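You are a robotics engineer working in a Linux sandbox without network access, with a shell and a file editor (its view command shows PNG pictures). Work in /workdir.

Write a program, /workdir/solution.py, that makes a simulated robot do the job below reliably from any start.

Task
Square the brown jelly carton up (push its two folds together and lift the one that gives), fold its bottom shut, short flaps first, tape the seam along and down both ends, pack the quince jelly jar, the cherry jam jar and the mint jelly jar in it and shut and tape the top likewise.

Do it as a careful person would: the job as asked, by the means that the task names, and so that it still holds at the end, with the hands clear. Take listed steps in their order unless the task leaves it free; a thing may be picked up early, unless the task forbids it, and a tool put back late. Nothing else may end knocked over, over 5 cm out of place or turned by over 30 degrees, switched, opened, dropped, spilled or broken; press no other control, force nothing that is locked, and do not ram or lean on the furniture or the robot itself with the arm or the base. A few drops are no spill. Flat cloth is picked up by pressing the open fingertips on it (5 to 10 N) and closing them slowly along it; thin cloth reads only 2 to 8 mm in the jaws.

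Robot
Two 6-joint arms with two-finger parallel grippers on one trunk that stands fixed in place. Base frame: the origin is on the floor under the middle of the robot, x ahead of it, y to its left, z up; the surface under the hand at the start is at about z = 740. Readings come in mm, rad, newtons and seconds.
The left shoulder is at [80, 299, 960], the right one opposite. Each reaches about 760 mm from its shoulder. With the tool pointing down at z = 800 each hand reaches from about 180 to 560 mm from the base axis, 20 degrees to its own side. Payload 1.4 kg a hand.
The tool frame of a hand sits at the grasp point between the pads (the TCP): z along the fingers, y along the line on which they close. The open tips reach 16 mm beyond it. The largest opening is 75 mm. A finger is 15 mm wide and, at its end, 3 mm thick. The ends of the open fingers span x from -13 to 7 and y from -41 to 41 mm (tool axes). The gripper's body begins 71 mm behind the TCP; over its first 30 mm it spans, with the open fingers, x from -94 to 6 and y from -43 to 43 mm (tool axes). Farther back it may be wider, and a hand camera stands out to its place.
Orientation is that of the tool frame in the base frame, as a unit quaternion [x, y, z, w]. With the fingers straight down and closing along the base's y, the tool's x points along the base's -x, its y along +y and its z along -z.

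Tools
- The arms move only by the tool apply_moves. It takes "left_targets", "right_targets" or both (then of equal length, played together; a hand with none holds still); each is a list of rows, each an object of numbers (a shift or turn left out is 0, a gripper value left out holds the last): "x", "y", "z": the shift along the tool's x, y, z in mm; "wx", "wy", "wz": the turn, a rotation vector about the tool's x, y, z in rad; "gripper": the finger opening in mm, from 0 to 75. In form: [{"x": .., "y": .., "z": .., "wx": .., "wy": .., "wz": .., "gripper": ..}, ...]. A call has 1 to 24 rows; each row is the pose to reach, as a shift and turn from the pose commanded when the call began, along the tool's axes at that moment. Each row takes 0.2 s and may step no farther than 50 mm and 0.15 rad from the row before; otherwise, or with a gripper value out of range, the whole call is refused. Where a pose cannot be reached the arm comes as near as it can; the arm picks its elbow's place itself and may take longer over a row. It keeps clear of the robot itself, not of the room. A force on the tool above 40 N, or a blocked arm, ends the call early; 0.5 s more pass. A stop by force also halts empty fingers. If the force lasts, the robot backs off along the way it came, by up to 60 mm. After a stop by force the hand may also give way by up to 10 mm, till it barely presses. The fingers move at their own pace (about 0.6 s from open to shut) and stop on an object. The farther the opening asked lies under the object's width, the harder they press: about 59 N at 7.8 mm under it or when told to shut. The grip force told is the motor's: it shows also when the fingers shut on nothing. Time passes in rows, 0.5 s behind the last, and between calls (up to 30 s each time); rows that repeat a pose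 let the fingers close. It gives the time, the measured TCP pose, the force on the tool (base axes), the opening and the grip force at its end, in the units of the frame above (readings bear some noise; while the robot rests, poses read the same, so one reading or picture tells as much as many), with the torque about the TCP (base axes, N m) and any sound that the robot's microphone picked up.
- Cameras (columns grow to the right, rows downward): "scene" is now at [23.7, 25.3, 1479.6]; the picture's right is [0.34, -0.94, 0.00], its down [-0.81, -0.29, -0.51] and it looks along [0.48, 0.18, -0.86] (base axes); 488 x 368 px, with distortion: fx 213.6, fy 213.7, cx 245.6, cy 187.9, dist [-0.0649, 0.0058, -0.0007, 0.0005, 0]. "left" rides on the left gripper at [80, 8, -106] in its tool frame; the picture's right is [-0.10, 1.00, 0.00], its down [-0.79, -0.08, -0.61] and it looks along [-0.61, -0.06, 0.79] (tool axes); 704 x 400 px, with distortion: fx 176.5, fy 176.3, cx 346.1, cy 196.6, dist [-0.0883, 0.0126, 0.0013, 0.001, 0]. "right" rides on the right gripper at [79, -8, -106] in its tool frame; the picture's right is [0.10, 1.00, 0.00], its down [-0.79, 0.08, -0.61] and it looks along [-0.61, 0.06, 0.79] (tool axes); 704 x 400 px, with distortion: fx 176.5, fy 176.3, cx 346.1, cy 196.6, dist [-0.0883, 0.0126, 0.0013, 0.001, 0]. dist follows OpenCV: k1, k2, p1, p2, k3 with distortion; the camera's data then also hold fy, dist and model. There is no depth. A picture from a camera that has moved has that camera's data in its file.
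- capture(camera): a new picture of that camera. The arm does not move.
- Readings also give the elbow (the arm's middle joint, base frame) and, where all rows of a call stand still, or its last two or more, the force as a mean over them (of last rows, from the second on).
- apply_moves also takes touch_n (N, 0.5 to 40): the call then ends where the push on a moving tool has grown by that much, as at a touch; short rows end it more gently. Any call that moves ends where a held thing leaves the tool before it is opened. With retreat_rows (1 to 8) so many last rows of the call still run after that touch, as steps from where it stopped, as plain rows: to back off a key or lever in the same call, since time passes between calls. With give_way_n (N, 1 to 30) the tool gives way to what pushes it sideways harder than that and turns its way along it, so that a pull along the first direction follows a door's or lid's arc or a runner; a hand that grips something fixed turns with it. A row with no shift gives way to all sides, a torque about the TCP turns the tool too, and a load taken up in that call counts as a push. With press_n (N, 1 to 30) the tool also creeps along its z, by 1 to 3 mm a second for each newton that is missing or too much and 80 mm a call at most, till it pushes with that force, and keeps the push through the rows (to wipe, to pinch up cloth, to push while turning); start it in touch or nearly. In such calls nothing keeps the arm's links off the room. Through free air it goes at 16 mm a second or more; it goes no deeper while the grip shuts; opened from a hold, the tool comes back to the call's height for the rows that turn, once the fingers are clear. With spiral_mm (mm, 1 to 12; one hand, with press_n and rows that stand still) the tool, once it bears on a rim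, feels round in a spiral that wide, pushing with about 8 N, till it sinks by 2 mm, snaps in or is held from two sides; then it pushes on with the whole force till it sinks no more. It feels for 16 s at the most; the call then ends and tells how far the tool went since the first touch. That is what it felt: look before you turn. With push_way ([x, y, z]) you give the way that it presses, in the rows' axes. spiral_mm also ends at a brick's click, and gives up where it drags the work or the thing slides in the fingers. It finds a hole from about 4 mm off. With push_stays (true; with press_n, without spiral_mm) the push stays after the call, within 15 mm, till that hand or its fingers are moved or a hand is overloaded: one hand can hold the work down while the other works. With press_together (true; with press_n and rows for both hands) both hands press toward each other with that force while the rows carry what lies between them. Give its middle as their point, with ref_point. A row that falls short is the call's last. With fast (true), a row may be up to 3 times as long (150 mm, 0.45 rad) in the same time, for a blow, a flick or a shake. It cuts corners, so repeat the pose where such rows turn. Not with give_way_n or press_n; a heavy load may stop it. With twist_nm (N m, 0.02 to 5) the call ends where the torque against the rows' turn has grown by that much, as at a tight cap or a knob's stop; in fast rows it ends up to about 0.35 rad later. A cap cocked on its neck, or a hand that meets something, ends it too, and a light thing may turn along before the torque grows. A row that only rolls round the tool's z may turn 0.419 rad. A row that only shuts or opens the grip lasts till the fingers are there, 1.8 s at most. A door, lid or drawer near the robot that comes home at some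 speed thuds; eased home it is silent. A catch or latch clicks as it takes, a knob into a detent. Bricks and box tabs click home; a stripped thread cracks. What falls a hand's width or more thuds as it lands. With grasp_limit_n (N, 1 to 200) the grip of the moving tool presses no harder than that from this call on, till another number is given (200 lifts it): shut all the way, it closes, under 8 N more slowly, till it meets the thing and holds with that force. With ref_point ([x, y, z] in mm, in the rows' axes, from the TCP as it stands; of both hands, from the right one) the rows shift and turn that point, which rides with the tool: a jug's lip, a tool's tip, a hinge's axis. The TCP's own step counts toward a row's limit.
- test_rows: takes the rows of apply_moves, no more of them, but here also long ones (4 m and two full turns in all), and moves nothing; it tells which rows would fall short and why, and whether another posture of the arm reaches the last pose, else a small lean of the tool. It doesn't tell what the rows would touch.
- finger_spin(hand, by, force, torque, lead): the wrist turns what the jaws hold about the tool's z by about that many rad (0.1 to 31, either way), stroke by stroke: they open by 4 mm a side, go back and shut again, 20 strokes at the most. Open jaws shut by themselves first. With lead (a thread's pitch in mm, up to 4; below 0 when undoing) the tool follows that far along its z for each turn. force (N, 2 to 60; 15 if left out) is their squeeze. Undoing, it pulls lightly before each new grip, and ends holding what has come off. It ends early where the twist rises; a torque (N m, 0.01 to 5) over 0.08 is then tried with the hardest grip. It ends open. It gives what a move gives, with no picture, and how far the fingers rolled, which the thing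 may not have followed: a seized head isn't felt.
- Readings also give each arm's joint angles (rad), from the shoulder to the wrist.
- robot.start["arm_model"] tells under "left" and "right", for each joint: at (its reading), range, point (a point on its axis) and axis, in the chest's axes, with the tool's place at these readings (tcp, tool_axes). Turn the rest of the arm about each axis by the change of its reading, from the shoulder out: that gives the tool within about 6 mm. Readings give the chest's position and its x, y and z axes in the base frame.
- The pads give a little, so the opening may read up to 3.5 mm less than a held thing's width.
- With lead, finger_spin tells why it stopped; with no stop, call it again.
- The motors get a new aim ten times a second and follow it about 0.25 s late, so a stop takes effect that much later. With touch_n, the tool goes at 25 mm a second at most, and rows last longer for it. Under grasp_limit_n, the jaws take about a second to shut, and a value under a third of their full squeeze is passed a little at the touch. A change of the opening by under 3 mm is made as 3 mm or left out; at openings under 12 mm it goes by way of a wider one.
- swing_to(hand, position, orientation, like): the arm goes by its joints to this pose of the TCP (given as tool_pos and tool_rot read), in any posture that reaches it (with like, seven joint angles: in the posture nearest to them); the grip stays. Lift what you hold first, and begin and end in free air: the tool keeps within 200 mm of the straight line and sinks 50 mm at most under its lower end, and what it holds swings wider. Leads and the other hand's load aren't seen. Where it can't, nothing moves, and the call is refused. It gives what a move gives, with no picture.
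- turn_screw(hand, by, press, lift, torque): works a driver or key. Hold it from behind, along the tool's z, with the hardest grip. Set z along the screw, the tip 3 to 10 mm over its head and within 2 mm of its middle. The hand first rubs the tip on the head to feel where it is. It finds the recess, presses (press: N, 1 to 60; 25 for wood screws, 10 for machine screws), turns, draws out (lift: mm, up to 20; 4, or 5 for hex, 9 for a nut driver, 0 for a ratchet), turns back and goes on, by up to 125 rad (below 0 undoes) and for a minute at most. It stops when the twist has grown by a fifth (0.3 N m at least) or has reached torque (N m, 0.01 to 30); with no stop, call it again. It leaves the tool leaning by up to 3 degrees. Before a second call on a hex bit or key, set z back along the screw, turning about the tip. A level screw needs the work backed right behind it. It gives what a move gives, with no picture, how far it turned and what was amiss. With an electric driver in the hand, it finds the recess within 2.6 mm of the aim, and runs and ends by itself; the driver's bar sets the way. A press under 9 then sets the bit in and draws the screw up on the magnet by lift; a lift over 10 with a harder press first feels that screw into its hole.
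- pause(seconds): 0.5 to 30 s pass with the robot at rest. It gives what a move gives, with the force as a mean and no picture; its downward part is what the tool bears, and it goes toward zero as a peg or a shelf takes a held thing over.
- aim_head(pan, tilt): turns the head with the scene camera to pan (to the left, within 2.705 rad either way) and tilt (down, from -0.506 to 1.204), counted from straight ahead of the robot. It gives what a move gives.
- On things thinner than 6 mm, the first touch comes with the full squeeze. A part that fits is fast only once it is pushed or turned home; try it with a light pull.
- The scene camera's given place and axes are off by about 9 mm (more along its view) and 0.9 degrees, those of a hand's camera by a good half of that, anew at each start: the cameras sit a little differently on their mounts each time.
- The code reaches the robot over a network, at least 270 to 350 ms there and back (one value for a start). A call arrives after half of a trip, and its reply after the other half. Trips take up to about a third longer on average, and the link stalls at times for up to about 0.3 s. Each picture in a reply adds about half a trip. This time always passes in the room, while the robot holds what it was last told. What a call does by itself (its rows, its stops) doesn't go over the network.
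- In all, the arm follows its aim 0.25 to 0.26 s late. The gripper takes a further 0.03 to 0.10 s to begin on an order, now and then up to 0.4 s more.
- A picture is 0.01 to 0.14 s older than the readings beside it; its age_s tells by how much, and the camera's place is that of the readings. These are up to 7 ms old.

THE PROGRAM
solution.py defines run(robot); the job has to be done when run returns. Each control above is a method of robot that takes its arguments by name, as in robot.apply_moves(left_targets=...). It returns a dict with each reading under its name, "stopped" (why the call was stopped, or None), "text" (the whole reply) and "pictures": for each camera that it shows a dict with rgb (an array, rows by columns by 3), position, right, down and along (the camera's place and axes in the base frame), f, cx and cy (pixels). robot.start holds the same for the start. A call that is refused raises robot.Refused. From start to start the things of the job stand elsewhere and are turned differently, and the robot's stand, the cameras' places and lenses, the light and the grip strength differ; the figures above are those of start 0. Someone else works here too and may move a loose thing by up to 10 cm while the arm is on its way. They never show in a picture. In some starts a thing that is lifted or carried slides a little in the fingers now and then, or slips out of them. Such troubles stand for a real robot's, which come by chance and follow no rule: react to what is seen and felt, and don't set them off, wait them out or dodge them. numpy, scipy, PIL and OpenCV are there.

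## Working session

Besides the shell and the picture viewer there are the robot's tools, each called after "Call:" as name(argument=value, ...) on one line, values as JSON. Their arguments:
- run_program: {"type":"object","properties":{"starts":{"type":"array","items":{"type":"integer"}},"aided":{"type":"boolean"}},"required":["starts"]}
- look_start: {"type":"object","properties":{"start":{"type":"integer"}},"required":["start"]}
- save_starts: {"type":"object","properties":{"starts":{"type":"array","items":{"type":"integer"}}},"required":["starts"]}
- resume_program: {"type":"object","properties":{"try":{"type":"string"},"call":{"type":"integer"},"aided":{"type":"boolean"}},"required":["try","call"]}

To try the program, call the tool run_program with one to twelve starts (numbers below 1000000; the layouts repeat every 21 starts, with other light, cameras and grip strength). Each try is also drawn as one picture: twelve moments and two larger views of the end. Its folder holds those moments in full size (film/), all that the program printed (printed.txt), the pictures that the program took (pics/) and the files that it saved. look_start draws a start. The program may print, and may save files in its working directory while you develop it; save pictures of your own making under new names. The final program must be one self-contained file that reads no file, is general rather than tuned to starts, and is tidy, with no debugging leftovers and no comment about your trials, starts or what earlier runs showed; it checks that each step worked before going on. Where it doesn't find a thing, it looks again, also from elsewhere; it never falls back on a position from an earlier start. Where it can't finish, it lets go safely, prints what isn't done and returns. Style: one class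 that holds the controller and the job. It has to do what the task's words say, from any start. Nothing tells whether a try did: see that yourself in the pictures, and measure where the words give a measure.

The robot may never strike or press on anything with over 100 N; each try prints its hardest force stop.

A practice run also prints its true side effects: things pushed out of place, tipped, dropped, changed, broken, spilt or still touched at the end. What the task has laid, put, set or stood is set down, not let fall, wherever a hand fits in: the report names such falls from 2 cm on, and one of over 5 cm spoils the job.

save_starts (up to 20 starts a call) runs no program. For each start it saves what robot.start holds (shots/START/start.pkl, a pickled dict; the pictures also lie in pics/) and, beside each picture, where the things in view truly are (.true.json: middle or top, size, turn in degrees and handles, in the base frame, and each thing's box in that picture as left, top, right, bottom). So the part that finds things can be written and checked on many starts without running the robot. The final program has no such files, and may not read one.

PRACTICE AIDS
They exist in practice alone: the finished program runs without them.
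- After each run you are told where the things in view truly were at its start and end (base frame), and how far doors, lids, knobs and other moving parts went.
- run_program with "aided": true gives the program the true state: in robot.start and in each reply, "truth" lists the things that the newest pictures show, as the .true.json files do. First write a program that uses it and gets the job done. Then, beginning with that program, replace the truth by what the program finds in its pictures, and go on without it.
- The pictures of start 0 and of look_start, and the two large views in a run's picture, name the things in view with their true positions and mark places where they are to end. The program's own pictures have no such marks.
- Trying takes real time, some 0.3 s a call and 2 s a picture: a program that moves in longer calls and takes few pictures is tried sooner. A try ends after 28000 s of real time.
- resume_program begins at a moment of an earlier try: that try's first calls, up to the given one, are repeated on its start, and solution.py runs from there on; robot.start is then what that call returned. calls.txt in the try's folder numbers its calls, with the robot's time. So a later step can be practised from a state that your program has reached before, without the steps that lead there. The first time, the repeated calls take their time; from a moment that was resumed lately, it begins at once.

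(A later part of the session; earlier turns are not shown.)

View /workdir/tmp/m.png

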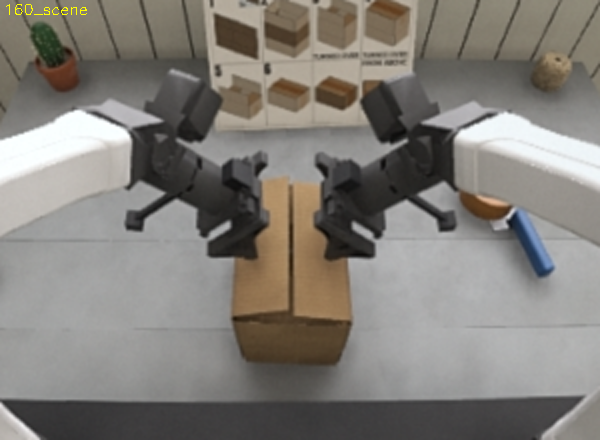

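```bash
cd /workdir; ls; ls dev runs; cat mk.sh lg.sh v.py; cat dev/kin.py dev/arm.py
```

```text
__pycache__
dev
lg.sh
mk.sh
pics
runs
shots
solution.py
start0
tmp
tools_mont.py
v.py
dev:
an.py
arm.py
base.py
cal.json
calib.py
calib2.py
calib3.py
e1.py
e10.py
e11.py
e12.py
e13.py
e14.py
e15.py
e16.py
e17.py
e18.py
e19.py
e2.py
e3.py
e4.py
e5.py
e6.py
e7.py
e8.py
e9.py
kin.py
rep.py
s1.py
s2.py
s3.py
s4.py
tr.py
vis.py
vw.py

runs:
002_start1
003_start6
004_start6
005_start6
006_start27
006_start6
006_start8
007_start6
008_start6
009_start6
010_start6
011_start6
012_start6
013_start6
014_start6
015_start6
016_start6
017_start6
018_start6
019_start6
020_start6
021_start6
022_start6
023_start6
024_start6
025_start6
026_start6
027_start6
028_start6
029_start6
030_start6
#!/bin/bash
cd /workdir; (sed '/^if __name__/,$d' dev/kin.py; cat dev/arm.py dev/base.py; cat "$@") > solution.py; python3 -m py_compile solution.py
#!/bin/bash
cat $(ls -dt /workdir/runs/${1:-}* | head -1)/log.txt
#!/usr/bin/env python3
"""v.py run cols scale name[:x0,y0,x1,y1] ...  (hand pictures are turned by 180 degrees; crop applies after turning)"""
import sys,glob,cv2,numpy as np
run=sorted(glob.glob('/workdir/runs/%s*'%sys.argv[1]))[-1] if sys.argv[1]!='L' else sorted(glob.glob('/workdir/runs/*'),key=lambda x:int(x.split('/')[-1].split('_')[0]))[-1]
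cols=int(sys.argv[2]); sc=float(sys.argv[3]); ims=[]
for a in sys.argv[4:]:
    n,_,crop=a.partition(':')
    for f in sorted(glob.glob(run+'/pics/'+n+'*.png')) or sorted(glob.glob(run+'/'+n+'*.png')):
        if '000_' in f and n.startswith('*'): continue
        i=cv2.imread(f)
        if '/pics/' in f and 'scene' not in f: i=cv2.rotate(i,cv2.ROTATE_180)
        if crop:
            x0,y0,x1,y1=map(int,crop.split(',')); i=i[y0:y1,x0:x1]
        i=cv2.resize(i,None,fx=sc,fy=sc,interpolation=cv2.INTER_CUBIC if sc>1 else cv2.INTER_AREA)
        cv2.putText(i,f.split('/')[-1][:-4],(3,14),cv2.FONT_HERSHEY_SIMPLEX,0.5,(0,255,255),1)
        ims.append(i)
h=max(i.shape[0] for i in ims); w=max(i.shape[1] for i in ims); rows=(len(ims)+cols-1)//cols
M=np.zeros((rows*h,min(cols,len(ims))*w,3),np.uint8)
for k,i in enumerate(ims):
    r,c=divmod(k,cols); M[r*h:r*h+i.shape[0],c*w:c*w+i.shape[1]]=i
cv2.imwrite('/workdir/tmp/m.png',M); print(run,len(ims),M.shape)
import numpy as np
from scipy.spatial.transform import Rotation as Rot

def unit(v):
    v=np.asarray(v,float); return v/np.linalg.norm(v)
def frame(z, y):
    z=unit(z); y=np.array(y,float); y=unit(y-z*(y@z))
    return np.column_stack([np.cross(y,z),y,z])
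def rot(axis,deg):
    return Rot.from_rotvec(unit(axis)*np.radians(deg)).as_matrix()

def fk_model(m,q):
    p=np.array(m['tcp'],float); R=np.array(m['tool_axes'],float).T
    for i in reversed(range(7)):
        a=np.array(m['axis'][i],float)
        if not a.any(): continue
        T=Rot.from_rotvec(a/np.linalg.norm(a)*(q[i]-m['at'][i])).as_matrix(); o=np.array(m['point'][i])
        p=o+T@(p-o); R=T@R
    return p+[0,0,960.1],R

LO=np.array([-2.583,-1.536,0.035,-1.536,0.035,-2.059]); HI=np.array([3.019,2.059,3.054,1.536,3.107,2.059])
def ik(hand,p,R):
    """joint angles and margin to the limits (negative = out of reach)"""
    s=1 if hand=='left' else -1
    W=np.asarray(p,float)-166.2*R[:,2]-44.2*R[:,0]-[60,300*s,960.1]
    az=np.arctan2(W[1],W[0]); r=np.array([np.cos(az),np.sin(az),0]); n=np.array([-r[1],r[0],0])
    z=R[:,2]
    pitch=np.arctan2(z@r,z[2])%(2*np.pi)
    d=np.sin(pitch)*r+np.cos(pitch)*np.array([0,0,1.])
    yaw=np.arcsin(np.clip(z@n,-1,1))
    P=np.array([W@r-20,W[2]])-74*np.array([np.sin(pitch),np.cos(pitch)])
    L1,L2=264.,np.hypot(245,60); D=np.linalg.norm(P)
    c=(D*D-L1*L1-L2*L2)/(2*L1*L2)
    e=np.arccos(np.clip(c,-1,1))
    q2=np.arctan2(P[0],P[1])-np.arctan2(L2*np.sin(e),L1+L2*np.cos(e))
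    q3=e+np.arctan2(60,245)
    q4=pitch-q2-q3
    a5=np.cross(d,n)
    x0=-a5*-1
    x0=np.cross(n,d); y0=np.cross(z,x0)
    roll=np.arctan2(R[:,0]@y0,R[:,0]@x0)
    q=np.array([-s*az,q2,q3,q4,np.pi/2+s*yaw,-s*roll])
    m=min((q-LO).min(),(HI-q).min(),e-0.0 if c<=1 else (L1+L2-D)/100)
    return q,m
def fk(hand,q,links=False):
    s=1 if hand=='left' else -1
    az=-s*q[0]; r=np.array([np.cos(az),np.sin(az),0]); n=np.array([-r[1],r[0],0]); up=np.array([0,0,1.])
    way=lambda a: np.sin(a)*r+np.cos(a)*up
    S=np.array([60,300*s,960.1])+20*r; E=S+264*way(q[1]); P=E+np.hypot(245,60)*way(q[1]+q[2]-np.arctan2(60,245))
    d=way(q[1]+q[2]+q[3]); W=P+74*d
    yaw=s*(q[4]-np.pi/2); z=d*np.cos(yaw)+n*np.sin(yaw)
    x0=np.cross(n,d); y0=np.cross(z,x0); roll=-s*q[5]
    x=x0*np.cos(roll)+y0*np.sin(roll)
    p=W+166.2*z+44.2*x; R=np.column_stack([x,np.cross(z,x),z])
    return (p,R,[S,E,P,W]) if links else (p,R)
if __name__=='__main__':
    import pickle
    s=pickle.load(open('/workdir/shots/0/start.pkl','rb'))
    rng=np.random.default_rng(0)
    for h in('left','right'):
        m=s['arm_model'][h]
        for k in range(4):
            q=np.array(m['at'])+rng.uniform(-.5,.5,7); q[2]=0
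            p,R=fk_model(m,q)
            print(np.delete(q,2).round(3), (fk(h,np.delete(q,2))[0]-p).round(2),np.abs(fk(h,np.delete(q,2))[1]-R).max().round(4))
KP=np.array([80,80,80,20,14,12.]); GIVE=np.radians([0.06,0.06,0.06,0.6,1.1,1.0])
def rv(v): return Rot.from_rotvec(v).as_matrix()
def axes(hand,q):
    s=1 if hand=='left' else -1
    p,R,(S,E,P,W)=fk(hand,q,True); az=-s*q[0]; n=np.array([-np.sin(az),np.cos(az),0]); d=unit(W-P)
    return p,R,np.array([[60,300*s,900],S,E,P,W,W]),np.array([[0,0,-s],n,n,n,s*np.cross(d,n),-s*R[:,2]])
def torques(hand,q,loads,own=False):
    """joint torques of forces [(point in tool axes, force in base axes)]"""
    p,R,O,A=axes(hand,q); tau=np.zeros(6)
    for pt,F in loads: tau+=(A*np.cross(p+R@np.asarray(pt,float)-O,F)).sum(1)/1000
    if own:
        for k,pt,m in((2,(O[1]+O[2])/2,1.4),(3,(O[2]+O[3])/2,1.0),(4,(O[3]+O[4])/2,.45),(5,O[4],.4),(6,O[4]+70*R[:,2],.7)):
            tau[:k]+=(A[:k]*np.cross(pt-O[:k],[0,0,-9.81*m])).sum(1)/1000
    return tau
class Model:
    def __init__(s,hand,x=None):
        s.h=hand; s.x=np.zeros(18) if x is None else np.array(x); s.o=np.array([60,300 if hand=='left' else -300,900.])
    def pose(s,q,loads=()):
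        p,R=fk(s.h,q+s.x[:6]+GIVE*torques(s.h,q,loads,True)); B=rv(s.x[9:12])
        return s.o+B@(p-s.o)+s.x[6:9],B@R
    def joints(s,p,R,loads=()):
        B=rv(s.x[9:12]); q0,m=ik(s.h,s.o+B.T@(p-s.x[6:9]-s.o),B.T@R)
        return q0-s.x[:6]-GIVE*torques(s.h,q0,loads,True),m
    def camera(s,q,mount,loads=()):
        p,R=s.pose(q,loads); return p+R@(mount[0]+s.x[12:15]),R@rv(s.x[15:18])@mount[1]
```

```bash
cd /workdir; cat dev/base.py dev/tr.py; cat dev/e19.py
```

```text
import json, pickle
HANDS=('left','right'); UP=np.array([0,0,1.])
class Rec:
    def __init__(s,robot):
        s._r=robot; s.start=robot.start; s.Refused=robot.Refused; s._f=open('calls.pkl','wb'); s.n=0
        s._dump('start',{},robot.start)
    def _dump(s,name,kw,r):
        pickle.dump((name,kw,r),s._f); s._f.flush()
    def __getattr__(s,name):
        def f(**kw):
            r=getattr(s._r,name)(**kw); s.n+=1; s._dump(name,kw,r); return r
        return f
class Base:
    def __init__(s, robot, cal=None, resume=None):
        robot=Rec(robot); s.r=robot; s.last=robot.start; s.logf=open('log.txt','w'); s.take(robot.start)
        x=json.load(open('/workdir/dev/cal.json')).get(str(cal),{})
        s.model={h:Model(h,x.get(h)) for h in HANDS}; s.loads={h:[] for h in HANDS}; s.bias={h:np.zeros(6) for h in HANDS}; s.quiet=False
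        if resume:
            import glob
            st=pickle.load(open(glob.glob('/workdir/runs/%s*/state_%s.pkl'%resume)[0],'rb')); s.cmd,s.goal,s.loads,s.bias,s.mem,s.r.n,s.last=st
        else:
            s.cmd={h:s.meas(h) for h in HANDS}; s.goal={h:s.pose(h) for h in HANDS}; s.mem={}
    def save(s,name):
        s.log('SAVE',name,'call',s.r.n); pickle.dump((s.cmd,s.goal,s.loads,s.bias,s.mem,s.r.n,s.last),open('state_%s.pkl'%name,'wb'))
    def log(s,*a):
        print(*a,file=s.logf,flush=True)
    def meas(s,h):
        return np.array(s.last[h+'_tool_pos']),Rot.from_quat(s.last[h+'_tool_rot']).as_matrix()
    def q(s,h): return ik(h,*s.meas(h))[0]
    def pose(s,h): return s.model[h].pose(s.q(h),s.loads[h])
    def force(s,h):
        q=s.q(h); tau=KP*(q-ik(h,*s.cmd[h])[0])-torques(h,q,s.loads[h])
        J=np.array([torques(h,q,[((0,0,10),e)]) for e in np.eye(3)]).T; W=1/np.array([.4,.5,.5,.2,.06,.06])
        return np.linalg.lstsq(J*W[:,None],tau*W,rcond=None)[0]
    def report(s,hs):
        extra=[l for l in s.last['text'].split('\n') if not l.startswith(('left_','right_','chest','head','clock')) and 'joints allow' not in l]
        for h in hs:
            p,R=s.pose(h); pc,Rc=s.goal[h]
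            if not s.quiet: s.log('#%d'%s.r.n,h[0],pc.round().astype(int),'err',(p-pc).round().astype(int),np.degrees(Rot.from_matrix(R@Rc.T).as_rotvec()).round().astype(int),'F',np.round(s.last[h+'_ft_force']).astype(int),s.force(h).round().astype(int),'g',s.last[h+'_grip_width'])
        if extra or s.last['stopped']: s.log('   !!',s.last['stopped'],extra)
    def path(s,paths,step=36,astep=0.12,**kw):
        """paths: hand -> list of (p,R,grip[,push]) waypoints of equal length; push = (point in tool axes, force exerted)"""
        hs=list(paths); cur={h:s.goal[h] for h in hs}; dense={h:[] for h in hs}
        for k in range(len(paths[hs[0]])):
            n=1
            for h in hs:
                p,R=paths[h][k][:2]
                n=max(n,np.ceil(np.linalg.norm(np.array(p)-cur[h][0])/step),np.ceil(Rot.from_matrix(cur[h][1].T@R).magnitude()/astep))
            n=int(n)
            for h in hs:
                p,R,g=paths[h][k][:3]; p=np.array(p,float); p0,R0=cur[h]; w=Rot.from_matrix(R0.T@R).as_rotvec()
                loads=s.loads[h]+[(pt,-np.array(F,float)) for pt,F in paths[h][k][3:]]
                for i in range(1,n+1):
                    pp,RR=p0+(p-p0)*i/n,R0@rv(w*i/n); q,m=s.model[h].joints(pp,RR,loads)
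                    q=q-torques(h,q,loads)/KP+s.bias[h]
                    m=min(m,(q-LO).min(),(HI-q).min())
                    if m<0: s.log('LIMIT',h,pp.round(),q.round(2),round(m,2)); q=np.clip(q,LO+.01,HI-.01)
                    dense[h].append((q,g))
                cur[h]=(p,R)
        rows={h:[] for h in hs}; prev={h:ik(h,*s.cmd[h])[0] for h in hs}
        for k in range(len(dense[hs[0]])):
            n=1
            for h in hs:
                a,b=fk(h,prev[h]),fk(h,dense[h][k][0])
                n=int(max(n,np.ceil(np.linalg.norm(a[0]-b[0])/45),np.ceil(Rot.from_matrix(a[1].T@b[1]).magnitude()/.14)))
            for h in hs:
                q,g=dense[h][k]; rows[h]+=[(*fk(h,prev[h]+(q-prev[h])*i/n),g) for i in range(1,n+1)]; prev[h]=q
        s.goal.update(cur); N=len(rows[hs[0]])
        for a in range(0,N,24):
            args={}
            for h in hs:
                p0,R0=s.cmd[h]; args[h+'_targets']=L=[]
                for p,R,g in rows[h][a:a+24]:
                    row=dict(zip(['x','y','z','wx','wy','wz'],map(float,np.r_[R0.T@(p-p0),Rot.from_matrix(R0.T@R).as_rotvec()])))
                    if g is not None: row['gripper']=float(g)
                    L.append(row)
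            s.last=s.r.apply_moves(**args,**kw); s.take(s.last)
            for h in hs: s.cmd[h]=rows[h][a:a+24][-1][:2]
            bad=s.last['stopped'] or 'out of reach' in s.last['text']
            if bad or a+24>=N: s.report(hs)
            if bad:
                for h in hs: s.cmd[h]=s.meas(h); s.goal[h]=s.pose(h)
                return False
        return True
    def joint(s,h,p,R,g=None,**kw):
        M=s.model[h]; q0=M.joints(*s.goal[h])[0]; q1,m=M.joints(np.array(p,float),R)
        if m<0: s.log('UNREACHABLE',h,p,q1); return False
        n=1
        while True:
            P=[M.pose(q0+(q1-q0)*i/n) for i in range(n+1)]
            if all(np.linalg.norm(a[0]-b[0])<42 and Rot.from_matrix(a[1].T@b[1]).magnitude()<0.13 for a,b in zip(P,P[1:])): break
            n+=1
        return s.path({h:[(*x,g) for x in P[1:]]},step=44,astep=0.135,**kw)
    def move(s,h,p,R=None,g=None,push=None,**kw):
        return s.path({h:[(p,s.goal[h][1] if R is None else R,g)+((push,) if push else ())]},**kw)
    def settle(s,*hs):
        for h in hs: s.bias[h]=s.bias[h]+0.7*(s.model[h].joints(*s.goal[h],s.loads[h])[0]-s.q(h))
        s.path({h:[(*s.goal[h],None)] for h in hs})
    def grip(s,h,g,**kw):
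        return s.path({h:[(*s.goal[h],g)]*2},**kw)
    def look(s,*cams):
        for cam in cams:
            r=s.r.capture(camera=cam); s.take(r)
        return r['pictures'][cam]
    def take(s,r):
        s.truth={t['name'].replace('brown jelly carton ','') :t for t in r.get('truth',[])}
    def angles(s):
        s.log('  ANG',' '.join('%s=%d'%(''.join(w[0] for w in k.split()),t['now']) for k,t in sorted(s.truth.items()) if 'now' in t),*[(t['centre'],t['yaw'],t['tilt']) for k,t in s.truth.items() if k=='brown jelly carton'])
DOWN=frame([0,0,-1],[0,1,0])
def carry(c,h,a,b,R=DOWN,R2=DOWN,z=775):
    c.joint(h,[*a,880],R,75); c.move(h,[*a,z]); c.grip(h,0,grasp_limit_n=35); c.move(h,[*a,880]); c.joint(h,[*b,880],R2); c.log('grip',c.last[h+'_grip_width']); c.move(h,[*b,z+1],step=20); c.grip(h,75,grasp_limit_n=200); c.move(h,[*b,900])
def side(s,tilt,u=np.array([0,-1.,0])):
    t=np.radians(tilt); z=s*u*np.sin(t)-UP*np.cos(t); x=-np.cross(UP,u)
    return np.column_stack([x,np.cross(z,x),z])
def tcp(tip,R): return np.array(tip,float)-16*R[:,2]
TIP=(0,0,15)
WALLS=('front','right','back','left')
def true_carton(c):
    """centre, axes (x along the long walls, y to the top, z from front to back), wall angle, flap angles from the truth"""
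    T=c.truth; a=[T[k]['now'] if k!='back wall' else 180-T[k]['now'] for k in('left wall','right wall','back wall') if k in T]
    t=np.radians(a[0] if a else c.mem.get('open',90)); e=np.array([np.cos(t),0,np.sin(t)]); X=np.array([1.,0,0]); Y=np.array([0,1.,0])
    mid={'front':-75*e,'right':110*X,'back':75*e,'left':-110*X}; A=[];B=[]
    for k,m in mid.items():
        h=50.5 if k in('front','back') else 46.75
        if k+' wall' in T: A.append(m*1.015); B.append(T[k+' wall']['centre'])
        for e2,sg in(('bottom',-1),('top',1)):
            n='%s %s flap'%(k,e2)
            if n in T: A.append(m+sg*h*Y); B.append(T[n]['pivot'])
    if 'brown jelly carton' in T: A.append(mid['front']); B.append(T['brown jelly carton']['centre'])
    A=np.array(A);B=np.array(B); R=Rot.align_vectors(B-B.mean(0),A-A.mean(0))[0].as_matrix(); o=B.mean(0)-R@A.mean(0)
    c.mem['open']=np.degrees(t)
    c.log('  CARTON',o.round(),'X',R[:,0].round(2),'Y',R[:,1].round(2),'open %.1f'%np.degrees(t),' '.join('%s=%.0f'%(''.join(w[0] for w in k.split()[:2]),v['now']) for k,v in sorted(T.items()) if 'flap' in k))
    return o,R,np.degrees(t)
ROLLER=np.array([141.5,-50.5,0]); GUN_COM=np.array([10,-3,0.])
def gun_grip(tau,flip,gx,gz=-5):
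    a=np.radians(tau); z=np.array([np.sin(a),0,-np.cos(a)]); R=frame(z,[0,-1 if flip else 1,0])
    return np.array([gx,-17.5,gz]),R
def gun_axes(d,theta):
    t=np.radians(theta); X=-UP*np.cos(t)-d*np.sin(t); Y=-d*np.cos(t)+UP*np.sin(t)
    return np.column_stack([X,Y,np.cross(X,Y)])
def gun_wp(c,roller,G,F=None):
    pg,Rg=c.mem['grip']; w=(roller+G@(pg-ROLLER),G@Rg,None)
    return w if F is None else w+((Rg.T@(ROLLER-pg),F),)
def gun_now(c,h='left'):
    """roller, axes, force on the roller"""
    pg,Rg=c.mem['grip']; q=c.q(h); pt=Rg.T@(ROLLER-pg)
    tau=KP*(q-ik(h,*c.cmd[h])[0])-torques(h,q,c.loads[h])
    J=np.array([torques(h,q,[(pt,e)]) for e in np.eye(3)]).T; W=1/np.array([.4,.5,.5,.2,.08,.08])
    F=np.linalg.lstsq(J*W[:,None],tau*W,rcond=None)[0]
    p,R=c.model[h].pose(q,c.loads[h]+[(pt,F)]); G=R@Rg.T
    T=c.truth.get('blue tape gun')
    c.log('  ROLLER',(p+R@pt).round(),'X',G[:,0].round(2),'F',F.round(1),'g',c.last[h+'_grip_width'],'ctr',(p-G@pg).round(),T and T['centre'],T and ('h',(p+G@([-93,-17.5,0]-pg)).round(),T['handles'][0]))
    return p+R@pt,G,F
def take_gun(c,h,g,G,grip):
    p,R=g+G@grip[0],G@grip[1]
    c.joint(h,p+[0,0,100],R,60); c.move(h,p); c.grip(h,0,grasp_limit_n=200)
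    c.mem['grip']=grip; c.loads[h]=[(grip[1].T@(GUN_COM-grip[0]),np.array([0,0,-4.5]))]
    c.move(h,p+[0,0,40],step=15); c.move(h,p+[0,0,110])
def put_gun(c,h,g,G):
    grip=c.mem['grip']; p,R=g+G@grip[0],G@grip[1]
    c.joint(h,p+[0,0,100],R); c.move(h,p+[0,0,15]); c.loads[h]=[]; c.move(h,p,step=8); c.grip(h,60); c.move(h,p+[0,0,110])
def true_gun(c):
    T=c.truth['blue tape gun']; c.log('  GUN',T); return np.array(T['centre'],float),rot(UP,T['yaw'])
def dirn(psi): return np.array([np.cos(np.radians(psi)),np.sin(np.radians(psi)),0])
def both(c,*W,**kw): return c.path({h:[w[h] for w in W] for h in W[0]},**kw)
def lean(d,deg):
    """fingers pointing down, leaning toward d"""
    return d*np.sin(np.radians(deg))-UP*np.cos(np.radians(deg))
def clamp(o,X,a,gap,F,beta=10,half=113,g=60):
    w={}
    for h,s in(('left',1),('right',-1)):
        dn=rot(-X,a)@-UP; i=s*X; b=np.radians(beta); z=i*np.cos(b)+dn*np.sin(b); x=dn*np.cos(b)-i*np.sin(b)
        R=np.column_stack([x,np.cross(z,x),z]); w[h]=(tcp(o-(half+gap)*i,R),R,g,(TIP,F*i))
    return w
def turn(c,o,X,o2,X2,top,by,a0,F=8,keep=False):
    w=clamp(o,X,a0,30,0)
    if not keep:
        for h in HANDS: c.joint(h,*clamp(o+60*UP,X,a0,30,0)[h][:3]) or c.move(h,*clamp(o+60*UP,X,a0,30,0)[h][:3])
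    both(c,w); both(c,clamp(o,X,a0,0,0),step=15); both(c,clamp(o,X,a0,0,F)); true_carton(c)
    at=lambda p,z:np.array([p[0],p[1],z]); o2=np.array(o2,float)
    both(c,clamp(o+10*UP,X,a0,0,F),clamp(at(o,top),X,a0,0,F),step=15)
    both(c,clamp(at(o2,top),X2,a0,0,F),*[clamp(at(o2,top),X2,a0+by*k,0,F) for k in np.linspace(0,1,7)[1:]],step=15); true_carton(c)
    both(c,clamp(o2+15*UP,X2,a0+by,0,F)); both(c,clamp(o2,X2,a0+by,0,F),step=6); true_carton(c)
    both(c,clamp(o2,X2,a0+by,0,0),clamp(o2,X2,a0+by,30,0),step=15); return true_carton(c)
def flap_wp(hinge,i,a,ln,r=58,out=0,F=0,g=60):
    t=np.radians(a); way=UP*np.cos(t)+i*np.sin(t); n=UP*np.sin(t)-i*np.cos(t); z=lean(i,ln); R=frame(z,np.cross(UP,i))
    return [(tcp(hinge+r*way+(3+out)*n,RR),RR,g,(TIP,-F*n)) for RR in(R,R*[-1,-1,1])]
def psi_of(C): return np.degrees(np.arctan2(C[1,0],C[0,0]))%180
def spin(c,o,p0,p1,z,o2=None):
    sg=np.sign(p1-p0); o=np.array([o[0],o[1],z]); o2=o if o2 is None else np.array([o2[0],o2[1],z])
    def w(k,gap,up=0):
        d=dirn(p0+(p1-p0)*k); n=np.cross(UP,d); W={}
        for h,s in(('left',1),('right',-1)):
            t=o+(o2-o)*k+s*(85*d-sg*(78+gap)*n)+up*UP
            zz=lean(unit(np.array([0.35,-s,0])+0.5*s*sg*n),55); R=frame(zz,np.cross(zz,-UP)); W[h]=(tcp(t,R),R,0)
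        return W
    both(c,w(0,25,60)); both(c,w(0,25)); both(c,w(0,0),*[w(k,0) for k in np.linspace(0,1,10)[1:]],w(1,25),step=15); return true_carton(c)
def fold(c,o,i,half,h,A,r=58,out=0,g=60,F=3):
    both(c,*[{hh:flap_wp(o+h*UP-s*half*i,s*i,a,np.interp(a,[0,90,140],[60,45,30]),r,out,F*np.clip(a/45,0,1),g)[0] for hh,s in(('left',1),('right',-1))} for a in A]); return true_carton(c)
def straddle(o,X,m,A,B,r=42,lam=55,FA=(0,0),FB=(0,0),back=0):
    """o: centre at the long hinges' height; m: inboard direction; A,B: (lateral, height) of the inner and outer tips; forces as (inboard, down)"""
    w={}
    for h,s in(('left',1),('right',-1)):
        i=s*X; z=lean(i,lam); base=o-76.5*m-111.5*i
        a=base+A[0]*m+A[1]*UP+r*i; b=base+B[0]*m+B[1]*UP+(r+(B[1]-A[1])/np.tan(np.radians(lam)))*i
        R=frame(z,a-b)
        if R[2,0]>0: R=R*[-1,-1,1]
        g=min(75,np.linalg.norm(a-b)); mid=a+unit(b-a)*g/2-7*R[:,0]-back*z; p=tcp(mid,R)
        w[h]=(p,R,g,(R.T@(a-p),FA[0]*m-FA[1]*UP),(R.T@(b-p),FB[0]*m-FB[1]*UP))
    return w
def run(robot):
    c=Base(robot,6,('024','stood')); c.quiet=True
    o,C,t=true_carton(c); X=C[:,0].copy(); X[2]=0
    def F(): c.log('      F',c.force('left').round(1),c.force('right').round(1))
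    def f(A,o=o,**k): fold(c,o,X,111.5,46.75,A,g=20,**k); F()
    f([0],out=30)
    for a in(0,10,20,30,50,70,95): f([a],F=0)
    c.log('drag'); d=np.array([1.,0,0])
    for k in(10,20,30,20,0,-20,0): f([95],o=o+k*d,r=35,F=4)
    o,C,t=true_carton(c); X=C[:,0].copy(); X[2]=0
    def deep(A):
        both(c,*[{hh:flap_wp(o+46.75*UP-s*111.5*X,s*X,a,np.interp(a,[0,90,150],[60,45,20]),55,0,3,20)[0] for hh,s in(('left',1),('right',-1))} for a in A]); true_carton(c); F()
    deep([95,110,125,140]); deep([150]); c.last=c.r.pause(seconds=10); c.take(c.last); true_carton(c); deep([140,120,100,80,60])
    c.path({h:[(c.goal[h][0]+[0,s*110,50],c.goal[h][1],0)] for h,s in(('left',1),('right',-1))}); c.save('shorts')
    o,C,t=spin(c,o,90,-10,890,[390,0])
    c.path({h:[(c.goal[h][0]+[0,s*40,0],c.goal[h][1],0)] for h,s in(('left',1),('right',-1))})
    i=np.cross(dirn(0),UP); o=np.array([390,0,866.])
    both(c,clamp(o+25*UP,i,0,50,0,15,78,70)); both(c,clamp(o+25*UP,i,0,0,0,15,78,70),step=12); both(c,clamp(o+25*UP,i,0,0,3,15,78,70))
    both(c,clamp(o+25*UP,i,0,0,0,15,78,70),clamp(o+25*UP,i,0,25,0,15,78,70),step=12); o,C,t=true_carton(c); c.save('aligned')
    fold(c,o,i,76.5,50.5,[0],out=25)
    for A in([0],[10],[20],[30],[50],[70],[90]): fold(c,o,i,76.5,50.5,A,r=50,F=2); F()
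    c.look('scene'); true_carton(c); c.save('longs')
```

```bash
cd /workdir; cat dev/e10.py; cat dev/e9.py; ./lg.sh 030 | tail -40; cat shots/6/pics/000_scene.true.json 2>/dev/null | head -c 6000; ls shots/6 shots/6/pics
```

```text
def run(robot):
    c=Base(robot,6,('014','hover')); c.quiet=True
    d=dirn(75); r=np.array([400,-110,765.])
    R=c.goal['right'][1]; t=np.array([505,-160,753.])
    c.move('right',tcp(t+30*UP,R)); c.move('right',tcp(t-2*UP,R)); c.move('right',tcp(t,R),push=(TIP,-10*UP))
    for th,F in((45,12),(0,18),(70,8),(-25,10),(-38,10)):
        G=gun_axes(d,th); c.log('theta',th)
        c.path({'left':[gun_wp(c,r+30*UP,G),gun_wp(c,r,G),gun_wp(c,r,G,-F*UP)]},step=15); c.last=c.r.pause(seconds=2); gun_now(c)
        c.path({'left':[gun_wp(c,r+50*d,G,-F*UP+0.4*F*d)]},step=6); gun_now(c)
        c.path({'left':[gun_wp(c,r+55*d+20*UP,G)]},step=10); p,G,f=gun_now(c); c.look('right')
def run(robot):
    c=Base(robot,6,('008','ready'))
    c.path({'left':[(c.goal['left'][0]+[0,120,150],c.goal['left'][1],0)],'right':[(c.goal['right'][0]+[0,-20,150],c.goal['right'][1],75)]})
    take_gun(c,'right',np.array([539,-406,769.]),rot(UP,10),gun_grip(0,False,-75))
    put_gun(c,'right',np.array([325,85,782.]),rot(UP,90))
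    c.joint('right',[400,-350,950],DOWN,0); c.look('scene'); g,G=true_gun(c)
    take_gun(c,'left',g,G,gun_grip(15,True,-50)); c.look('left'); gun_now(c)
    d=dirn(75); r=np.array([400,-130,765.]); G=gun_axes(d,20)
    c.joint('left',*gun_wp(c,r+[30,100,170],G)[:2]); c.path({'left':[gun_wp(c,r+30*UP,G)]}); c.look('scene'); gun_now(c)
    R=frame([0.2,.6,-.75],[-0.3,1,0]); t=np.array([505,-175,753.])
    c.joint('right',tcp(t+60*UP,R),R); c.move('right',tcp(t,R),push=(TIP,-12*UP)); c.look('right')
    c.save('hover')
    for s,F in((0,2),(25,2),(50,6),(75,10),(100,10),(125,5)):
        c.path({'left':[gun_wp(c,r+s*d,G,-F*UP)]},step=10); gun_now(c); c.look('right')
    c.look('scene')
    c.save('rolled')
    c.path({'left':[gun_wp(c,r+150*d+20*UP,G,0*UP)]},step=10); gun_now(c); c.look('right')
    for th in(0,-20,-40,-55,-70):
        c.path({'left':[gun_wp(c,r+(160-th/2)*d+max(20,-th)*UP,gun_axes(d,th),0*UP)]},step=10); gun_now(c); c.look('right')
    c.look('scene')
      F [-0.1 -1.1  4.3] [0.  1.7 4.2]
  CARTON [388.  -2. 866.] X [ 0. -1. -0.] Y [-0.  0. -1.] open 89.1 bb=0 bt=0 fb=0 ft=1 lb=98 lt=-0 rb=98 rt=-0
      F [-0.1 -1.2  4.6] [-0.1  1.7  4.3]
  CARTON [388.  -2. 866.] X [ 0. -1. -0.] Y [-0.  0. -1.] open 89.1 bb=0 bt=0 fb=0 ft=1 lb=101 lt=-0 rb=100 rt=-0
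      F [ 0.5 -1.8  4.2] [0.5 2.1 4. ]
  CARTON [388.  -2. 866.] X [ 0. -1. -0.] Y [-0.  0. -1.] open 89.1 bb=0 bt=0 fb=0 ft=1 lb=101 lt=-0 rb=100 rt=-0
      F [ 0.4 -2.2  4.1] [0.2 2.  4.6]
  CARTON [388.  -2. 866.] X [ 0. -1. -0.] Y [-0.  0. -1.] open 89.1 bb=0 bt=0 fb=0 ft=1 lb=101 lt=-0 rb=100 rt=-0
      F [ 0.3 -2.5  3.6] [0.  1.7 4.8]
  CARTON [388.  -2. 866.] X [ 0. -1. -0.] Y [-0.  0. -1.] open 89.1 bb=0 bt=0 fb=0 ft=1 lb=101 lt=-0 rb=99 rt=-0
      F [-0.1 -1.7  4.1] [-0.4  1.2  4.9]
  CARTON [388.  -2. 866.] X [ 0. -1. -0.] Y [-0.  0. -1.] open 89.1 bb=0 bt=0 fb=0 ft=1 lb=101 lt=-0 rb=99 rt=-0
  CARTON [388.  -2. 866.] X [ 0. -1. -0.] Y [-0.  0. -1.] open 89.1 bb=0 bt=0 fb=0 ft=1 lb=141 lt=-0 rb=141 rt=-0
      F [ 0.3 -3.5  2.1] [0.2 4.  2.4]
  CARTON [388.  -2. 866.] X [ 0. -1. -0.] Y [-0.  0. -1.] open 89.1 bb=0 bt=0 fb=0 ft=1 lb=151 lt=-0 rb=152 rt=-0
      F [ 0.5 -4.   1.1] [0.5 4.5 1.3]
  CARTON [388.  -2. 866.] X [ 0. -1. -0.] Y [-0.  0. -1.] open 89.1 bb=0 bt=0 fb=0 ft=1 lb=151 lt=-0 rb=152 rt=-0
  CARTON [388.  -2. 866.] X [ 0. -1. -0.] Y [-0.  0. -1.] open 89.1 bb=0 bt=0 fb=0 ft=1 lb=92 lt=-0 rb=92 rt=-0
      F [ 0.2 -0.9 -1.2] [ 0.5  1.1 -1.4]
SAVE shorts call 108
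  CARTON [362.   8. 866.] X [-0.99  0.15  0.  ] Y [ 0.  0. -1.] open 90.5 bb=1 bt=0 fb=1 ft=0 lb=91 lt=-0 rb=92 rt=-0
  CARTON [361.  -2. 866.] X [-1.    0.02 -0.  ] Y [ 0.  0. -1.] open 87.4 bb=1 bt=0 fb=1 ft=0 lb=91 lt=-0 rb=92 rt=-0
SAVE aligned call 116
  CARTON [361.  -2. 866.] X [-1.    0.02 -0.  ] Y [ 0.  0. -1.] open 87.4 bb=1 bt=0 fb=1 ft=0 lb=91 lt=-0 rb=92 rt=-0
  CARTON [361.  -2. 866.] X [-1.    0.02 -0.  ] Y [ 0.  0. -1.] open 87.4 bb=1 bt=0 fb=1 ft=0 lb=91 lt=-0 rb=92 rt=-0
      F [0.3 0.6 1. ] [-0.5 -0.3  0.5]
  CARTON [361.  -2. 866.] X [-1.  0. -0.] Y [ 0.  0. -1.] open 87.4 bb=5 bt=0 fb=5 ft=0 lb=91 lt=-0 rb=92 rt=-0
      F [-0.1  3.   0.8] [-0.2 -2.5  0.7]
  CARTON [361.  -2. 866.] X [-1.  0. -0.] Y [ 0.  0. -1.] open 87.4 bb=10 bt=0 fb=10 ft=0 lb=91 lt=-0 rb=92 rt=-0
      F [-0.5  5.6  1.9] [-0.8 -5.8  1.4]
  CARTON [361.  -2. 866.] X [-1.  0. -0.] Y [ 0.  0. -1.] open 87.4 bb=15 bt=0 fb=15 ft=0 lb=91 lt=-0 rb=92 rt=-0
      F [-0.2  7.7  2.3] [-0.7 -7.7  2.1]
  CARTON [361.  -2. 866.] X [-1.  0. -0.] Y [ 0.  0. -1.] open 87.4 bb=30 bt=0 fb=34 ft=0 lb=91 lt=-0 rb=92 rt=-0
      F [-0.6  9.7  4.2] [ -1.3 -10.7   4.8]
  CARTON [361.  -2. 866.] X [-1.  0. -0.] Y [ 0.  0. -1.] open 87.4 bb=49 bt=1 fb=50 ft=0 lb=91 lt=-0 rb=92 rt=-0
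      F [-2.2 11.8  8.5] [ -2.5 -11.9   8.6]
  CARTON [361.  -2. 866.] X [-1.  0. -0.] Y [ 0.  0. -1.] open 87.4 bb=78 bt=1 fb=74 ft=0 lb=91 lt=-0 rb=92 rt=-0
      F [-3.2 10.7 11.6] [ -3.  -11.6  10.4]
  CARTON [361.  -2. 866.] X [-1.  0. -0.] Y [ 0.  0. -1.] open 87.4 bb=78 bt=1 fb=74 ft=0 lb=91 lt=-0 rb=92 rt=-0
SAVE longs call 125
{"time_s": 0.0, "things": [{"name": "quince jelly jar", "centre": [517.0, 249.0, 776.0], "size": [54.0, 54.0, 72.0], "yaw": 7.0, "tilt": 0, "foot_top_z": [740.0, 812.0]}, {"name": "brown jelly carton inside", "top": [435.0, 36.0, 818.0], "size": [208.0, 138.0], "yaw": -104.0}, {"name": "cherry jam jar", "centre": [635.0, -6.0, 776.0], "size": [54.0, 54.0, 72.0], "yaw": -33.0, "tilt": 0, "foot_top_z": [740.0, 812.0], "box": [221, 144, 236, 166]}, {"name": "mint jelly jar", "centre": [336.0, -267.0, 776.0], "size": [54.0, 54.0, 72.0], "yaw": -78.0, "tilt": 0, "foot_top_z": [740.0, 812.0], "box": [303, 206, 324, 229]}, {"name": "brown jelly carton back bottom flap", "centre": [356.0, -99.0, 751.0], "handles": [[318.0, -126.0, 751.0]], "moves": "turns", "axis": [-0.24, -0.97, 0.0], "pivot": [393.0, -108.0, 751.0], "now": 0.0, "shut_open": [90.0, 0.0], "box": [229, 207, 294, 235]}, {"name": "brown jelly carton left bottom flap", "centre": [404.0, 80.0, 748.0], "handles": [[369.0, 63.0, 749.0]], "moves": "turns", "axis": [-0.24, -0.97, 0.03], "pivot": [441.0, 70.0, 748.0], "now": 0.0, "shut_open": [90.0, 0.0], "box": [186, 201, 231, 225]}, {"name": "brown jelly carton back wall", "centre": [442.0, -121.0, 751.0], "moves": "turns", "axis": [-0.97, 0.24, 0.0], "pivot": [415.0, -227.0, 749.0], "now": 178.0, "shut_open": [90.0, 0.0], "box": [232, 182, 296, 215]}, {"name": "brown jelly carton front bottom flap", "centre": [392.0, 46.0, 742.0], "handles":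 [[372.0, 88.0, 742.0]], "moves": "turns", "axis": [0.24, 0.97, 0.0], "pivot": [429.0, 37.0, 742.0], "now": 0.0, "shut_open": [90.0, 0.0], "box": [186, 207, 248, 230]}, {"name": "brown jelly carton left wall", "centre": [487.0, 59.0, 748.0], "moves": "turns", "axis": [-0.97, 0.24, 0.0], "pivot": [468.0, -14.0, 749.0], "now": 2.0, "shut_open": [90.0, 0.0], "box": [191, 180, 236, 206]}, {"name": "brown jelly carton back top flap", "centre": [528.0, -142.0, 751.0], "handles": [[557.0, -149.0, 751.0]], "moves": "turns", "axis": [0.24, 0.97, 0.0], "pivot": [491.0, -133.0, 751.0], "now": 0.0, "shut_open": [90.0, 0.0], "box": [237, 167, 295, 190]}, {"name": "brown jelly carton left top flap", "centre": [569.0, 38.0, 748.0], "handles": [[598.0, 31.0, 748.0]], "moves": "turns", "axis": [0.24, 0.97, -0.03], "pivot": [532.0, 48.0, 748.0], "now": 0.0, "shut_open": [90.0, 0.0], "box": [199, 164, 238, 183]}, {"name": "blue tape gun", "centre": [539.0, -406.0, 769.0], "size": [307.0, 125.0, 58.0], "yaw": 10.0, "tilt": 0, "foot_top_z": [740.0, 798.0], "handles": [[450.0, -439.0, 769.0]], "box": [312, 149, 361, 202]}]}shots/6:
pics
start.pkl

shots/6/pics:
000_left.json
000_left.png
000_left.true.json
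000_right.json
000_right.png
000_right.true.json
000_scene.json
000_scene.png
000_scene.true.json
```

```bash
cd /workdir; ls runs/030_start6 runs/030_start6/pics runs/030_start6/film; cat runs/030_start6/printed.txt | head -50; tail -5 runs/030_start6/calls.txt
```

```text
runs/030_start6:
calls.pkl
calls.txt
film
film.png
log.txt
pics
printed.txt
solution.py
state_aligned.pkl
state_longs.pkl
state_shorts.pkl

runs/030_start6/film:
00_152s.png
01_160s.png
02_160s.png
03_169s.png
04_184s.png
05_184s.png
06_196s.png
07_196s.png
08_208s.png
09_213s.png
10_213s.png
11_213s.png

runs/030_start6/pics:
160_scene.json
160_scene.png
121 209.7 s apply_moves
122 210.7 s apply_moves
123 211.8 s apply_moves
124 212.8 s apply_moves
125 213.1 s capture
```

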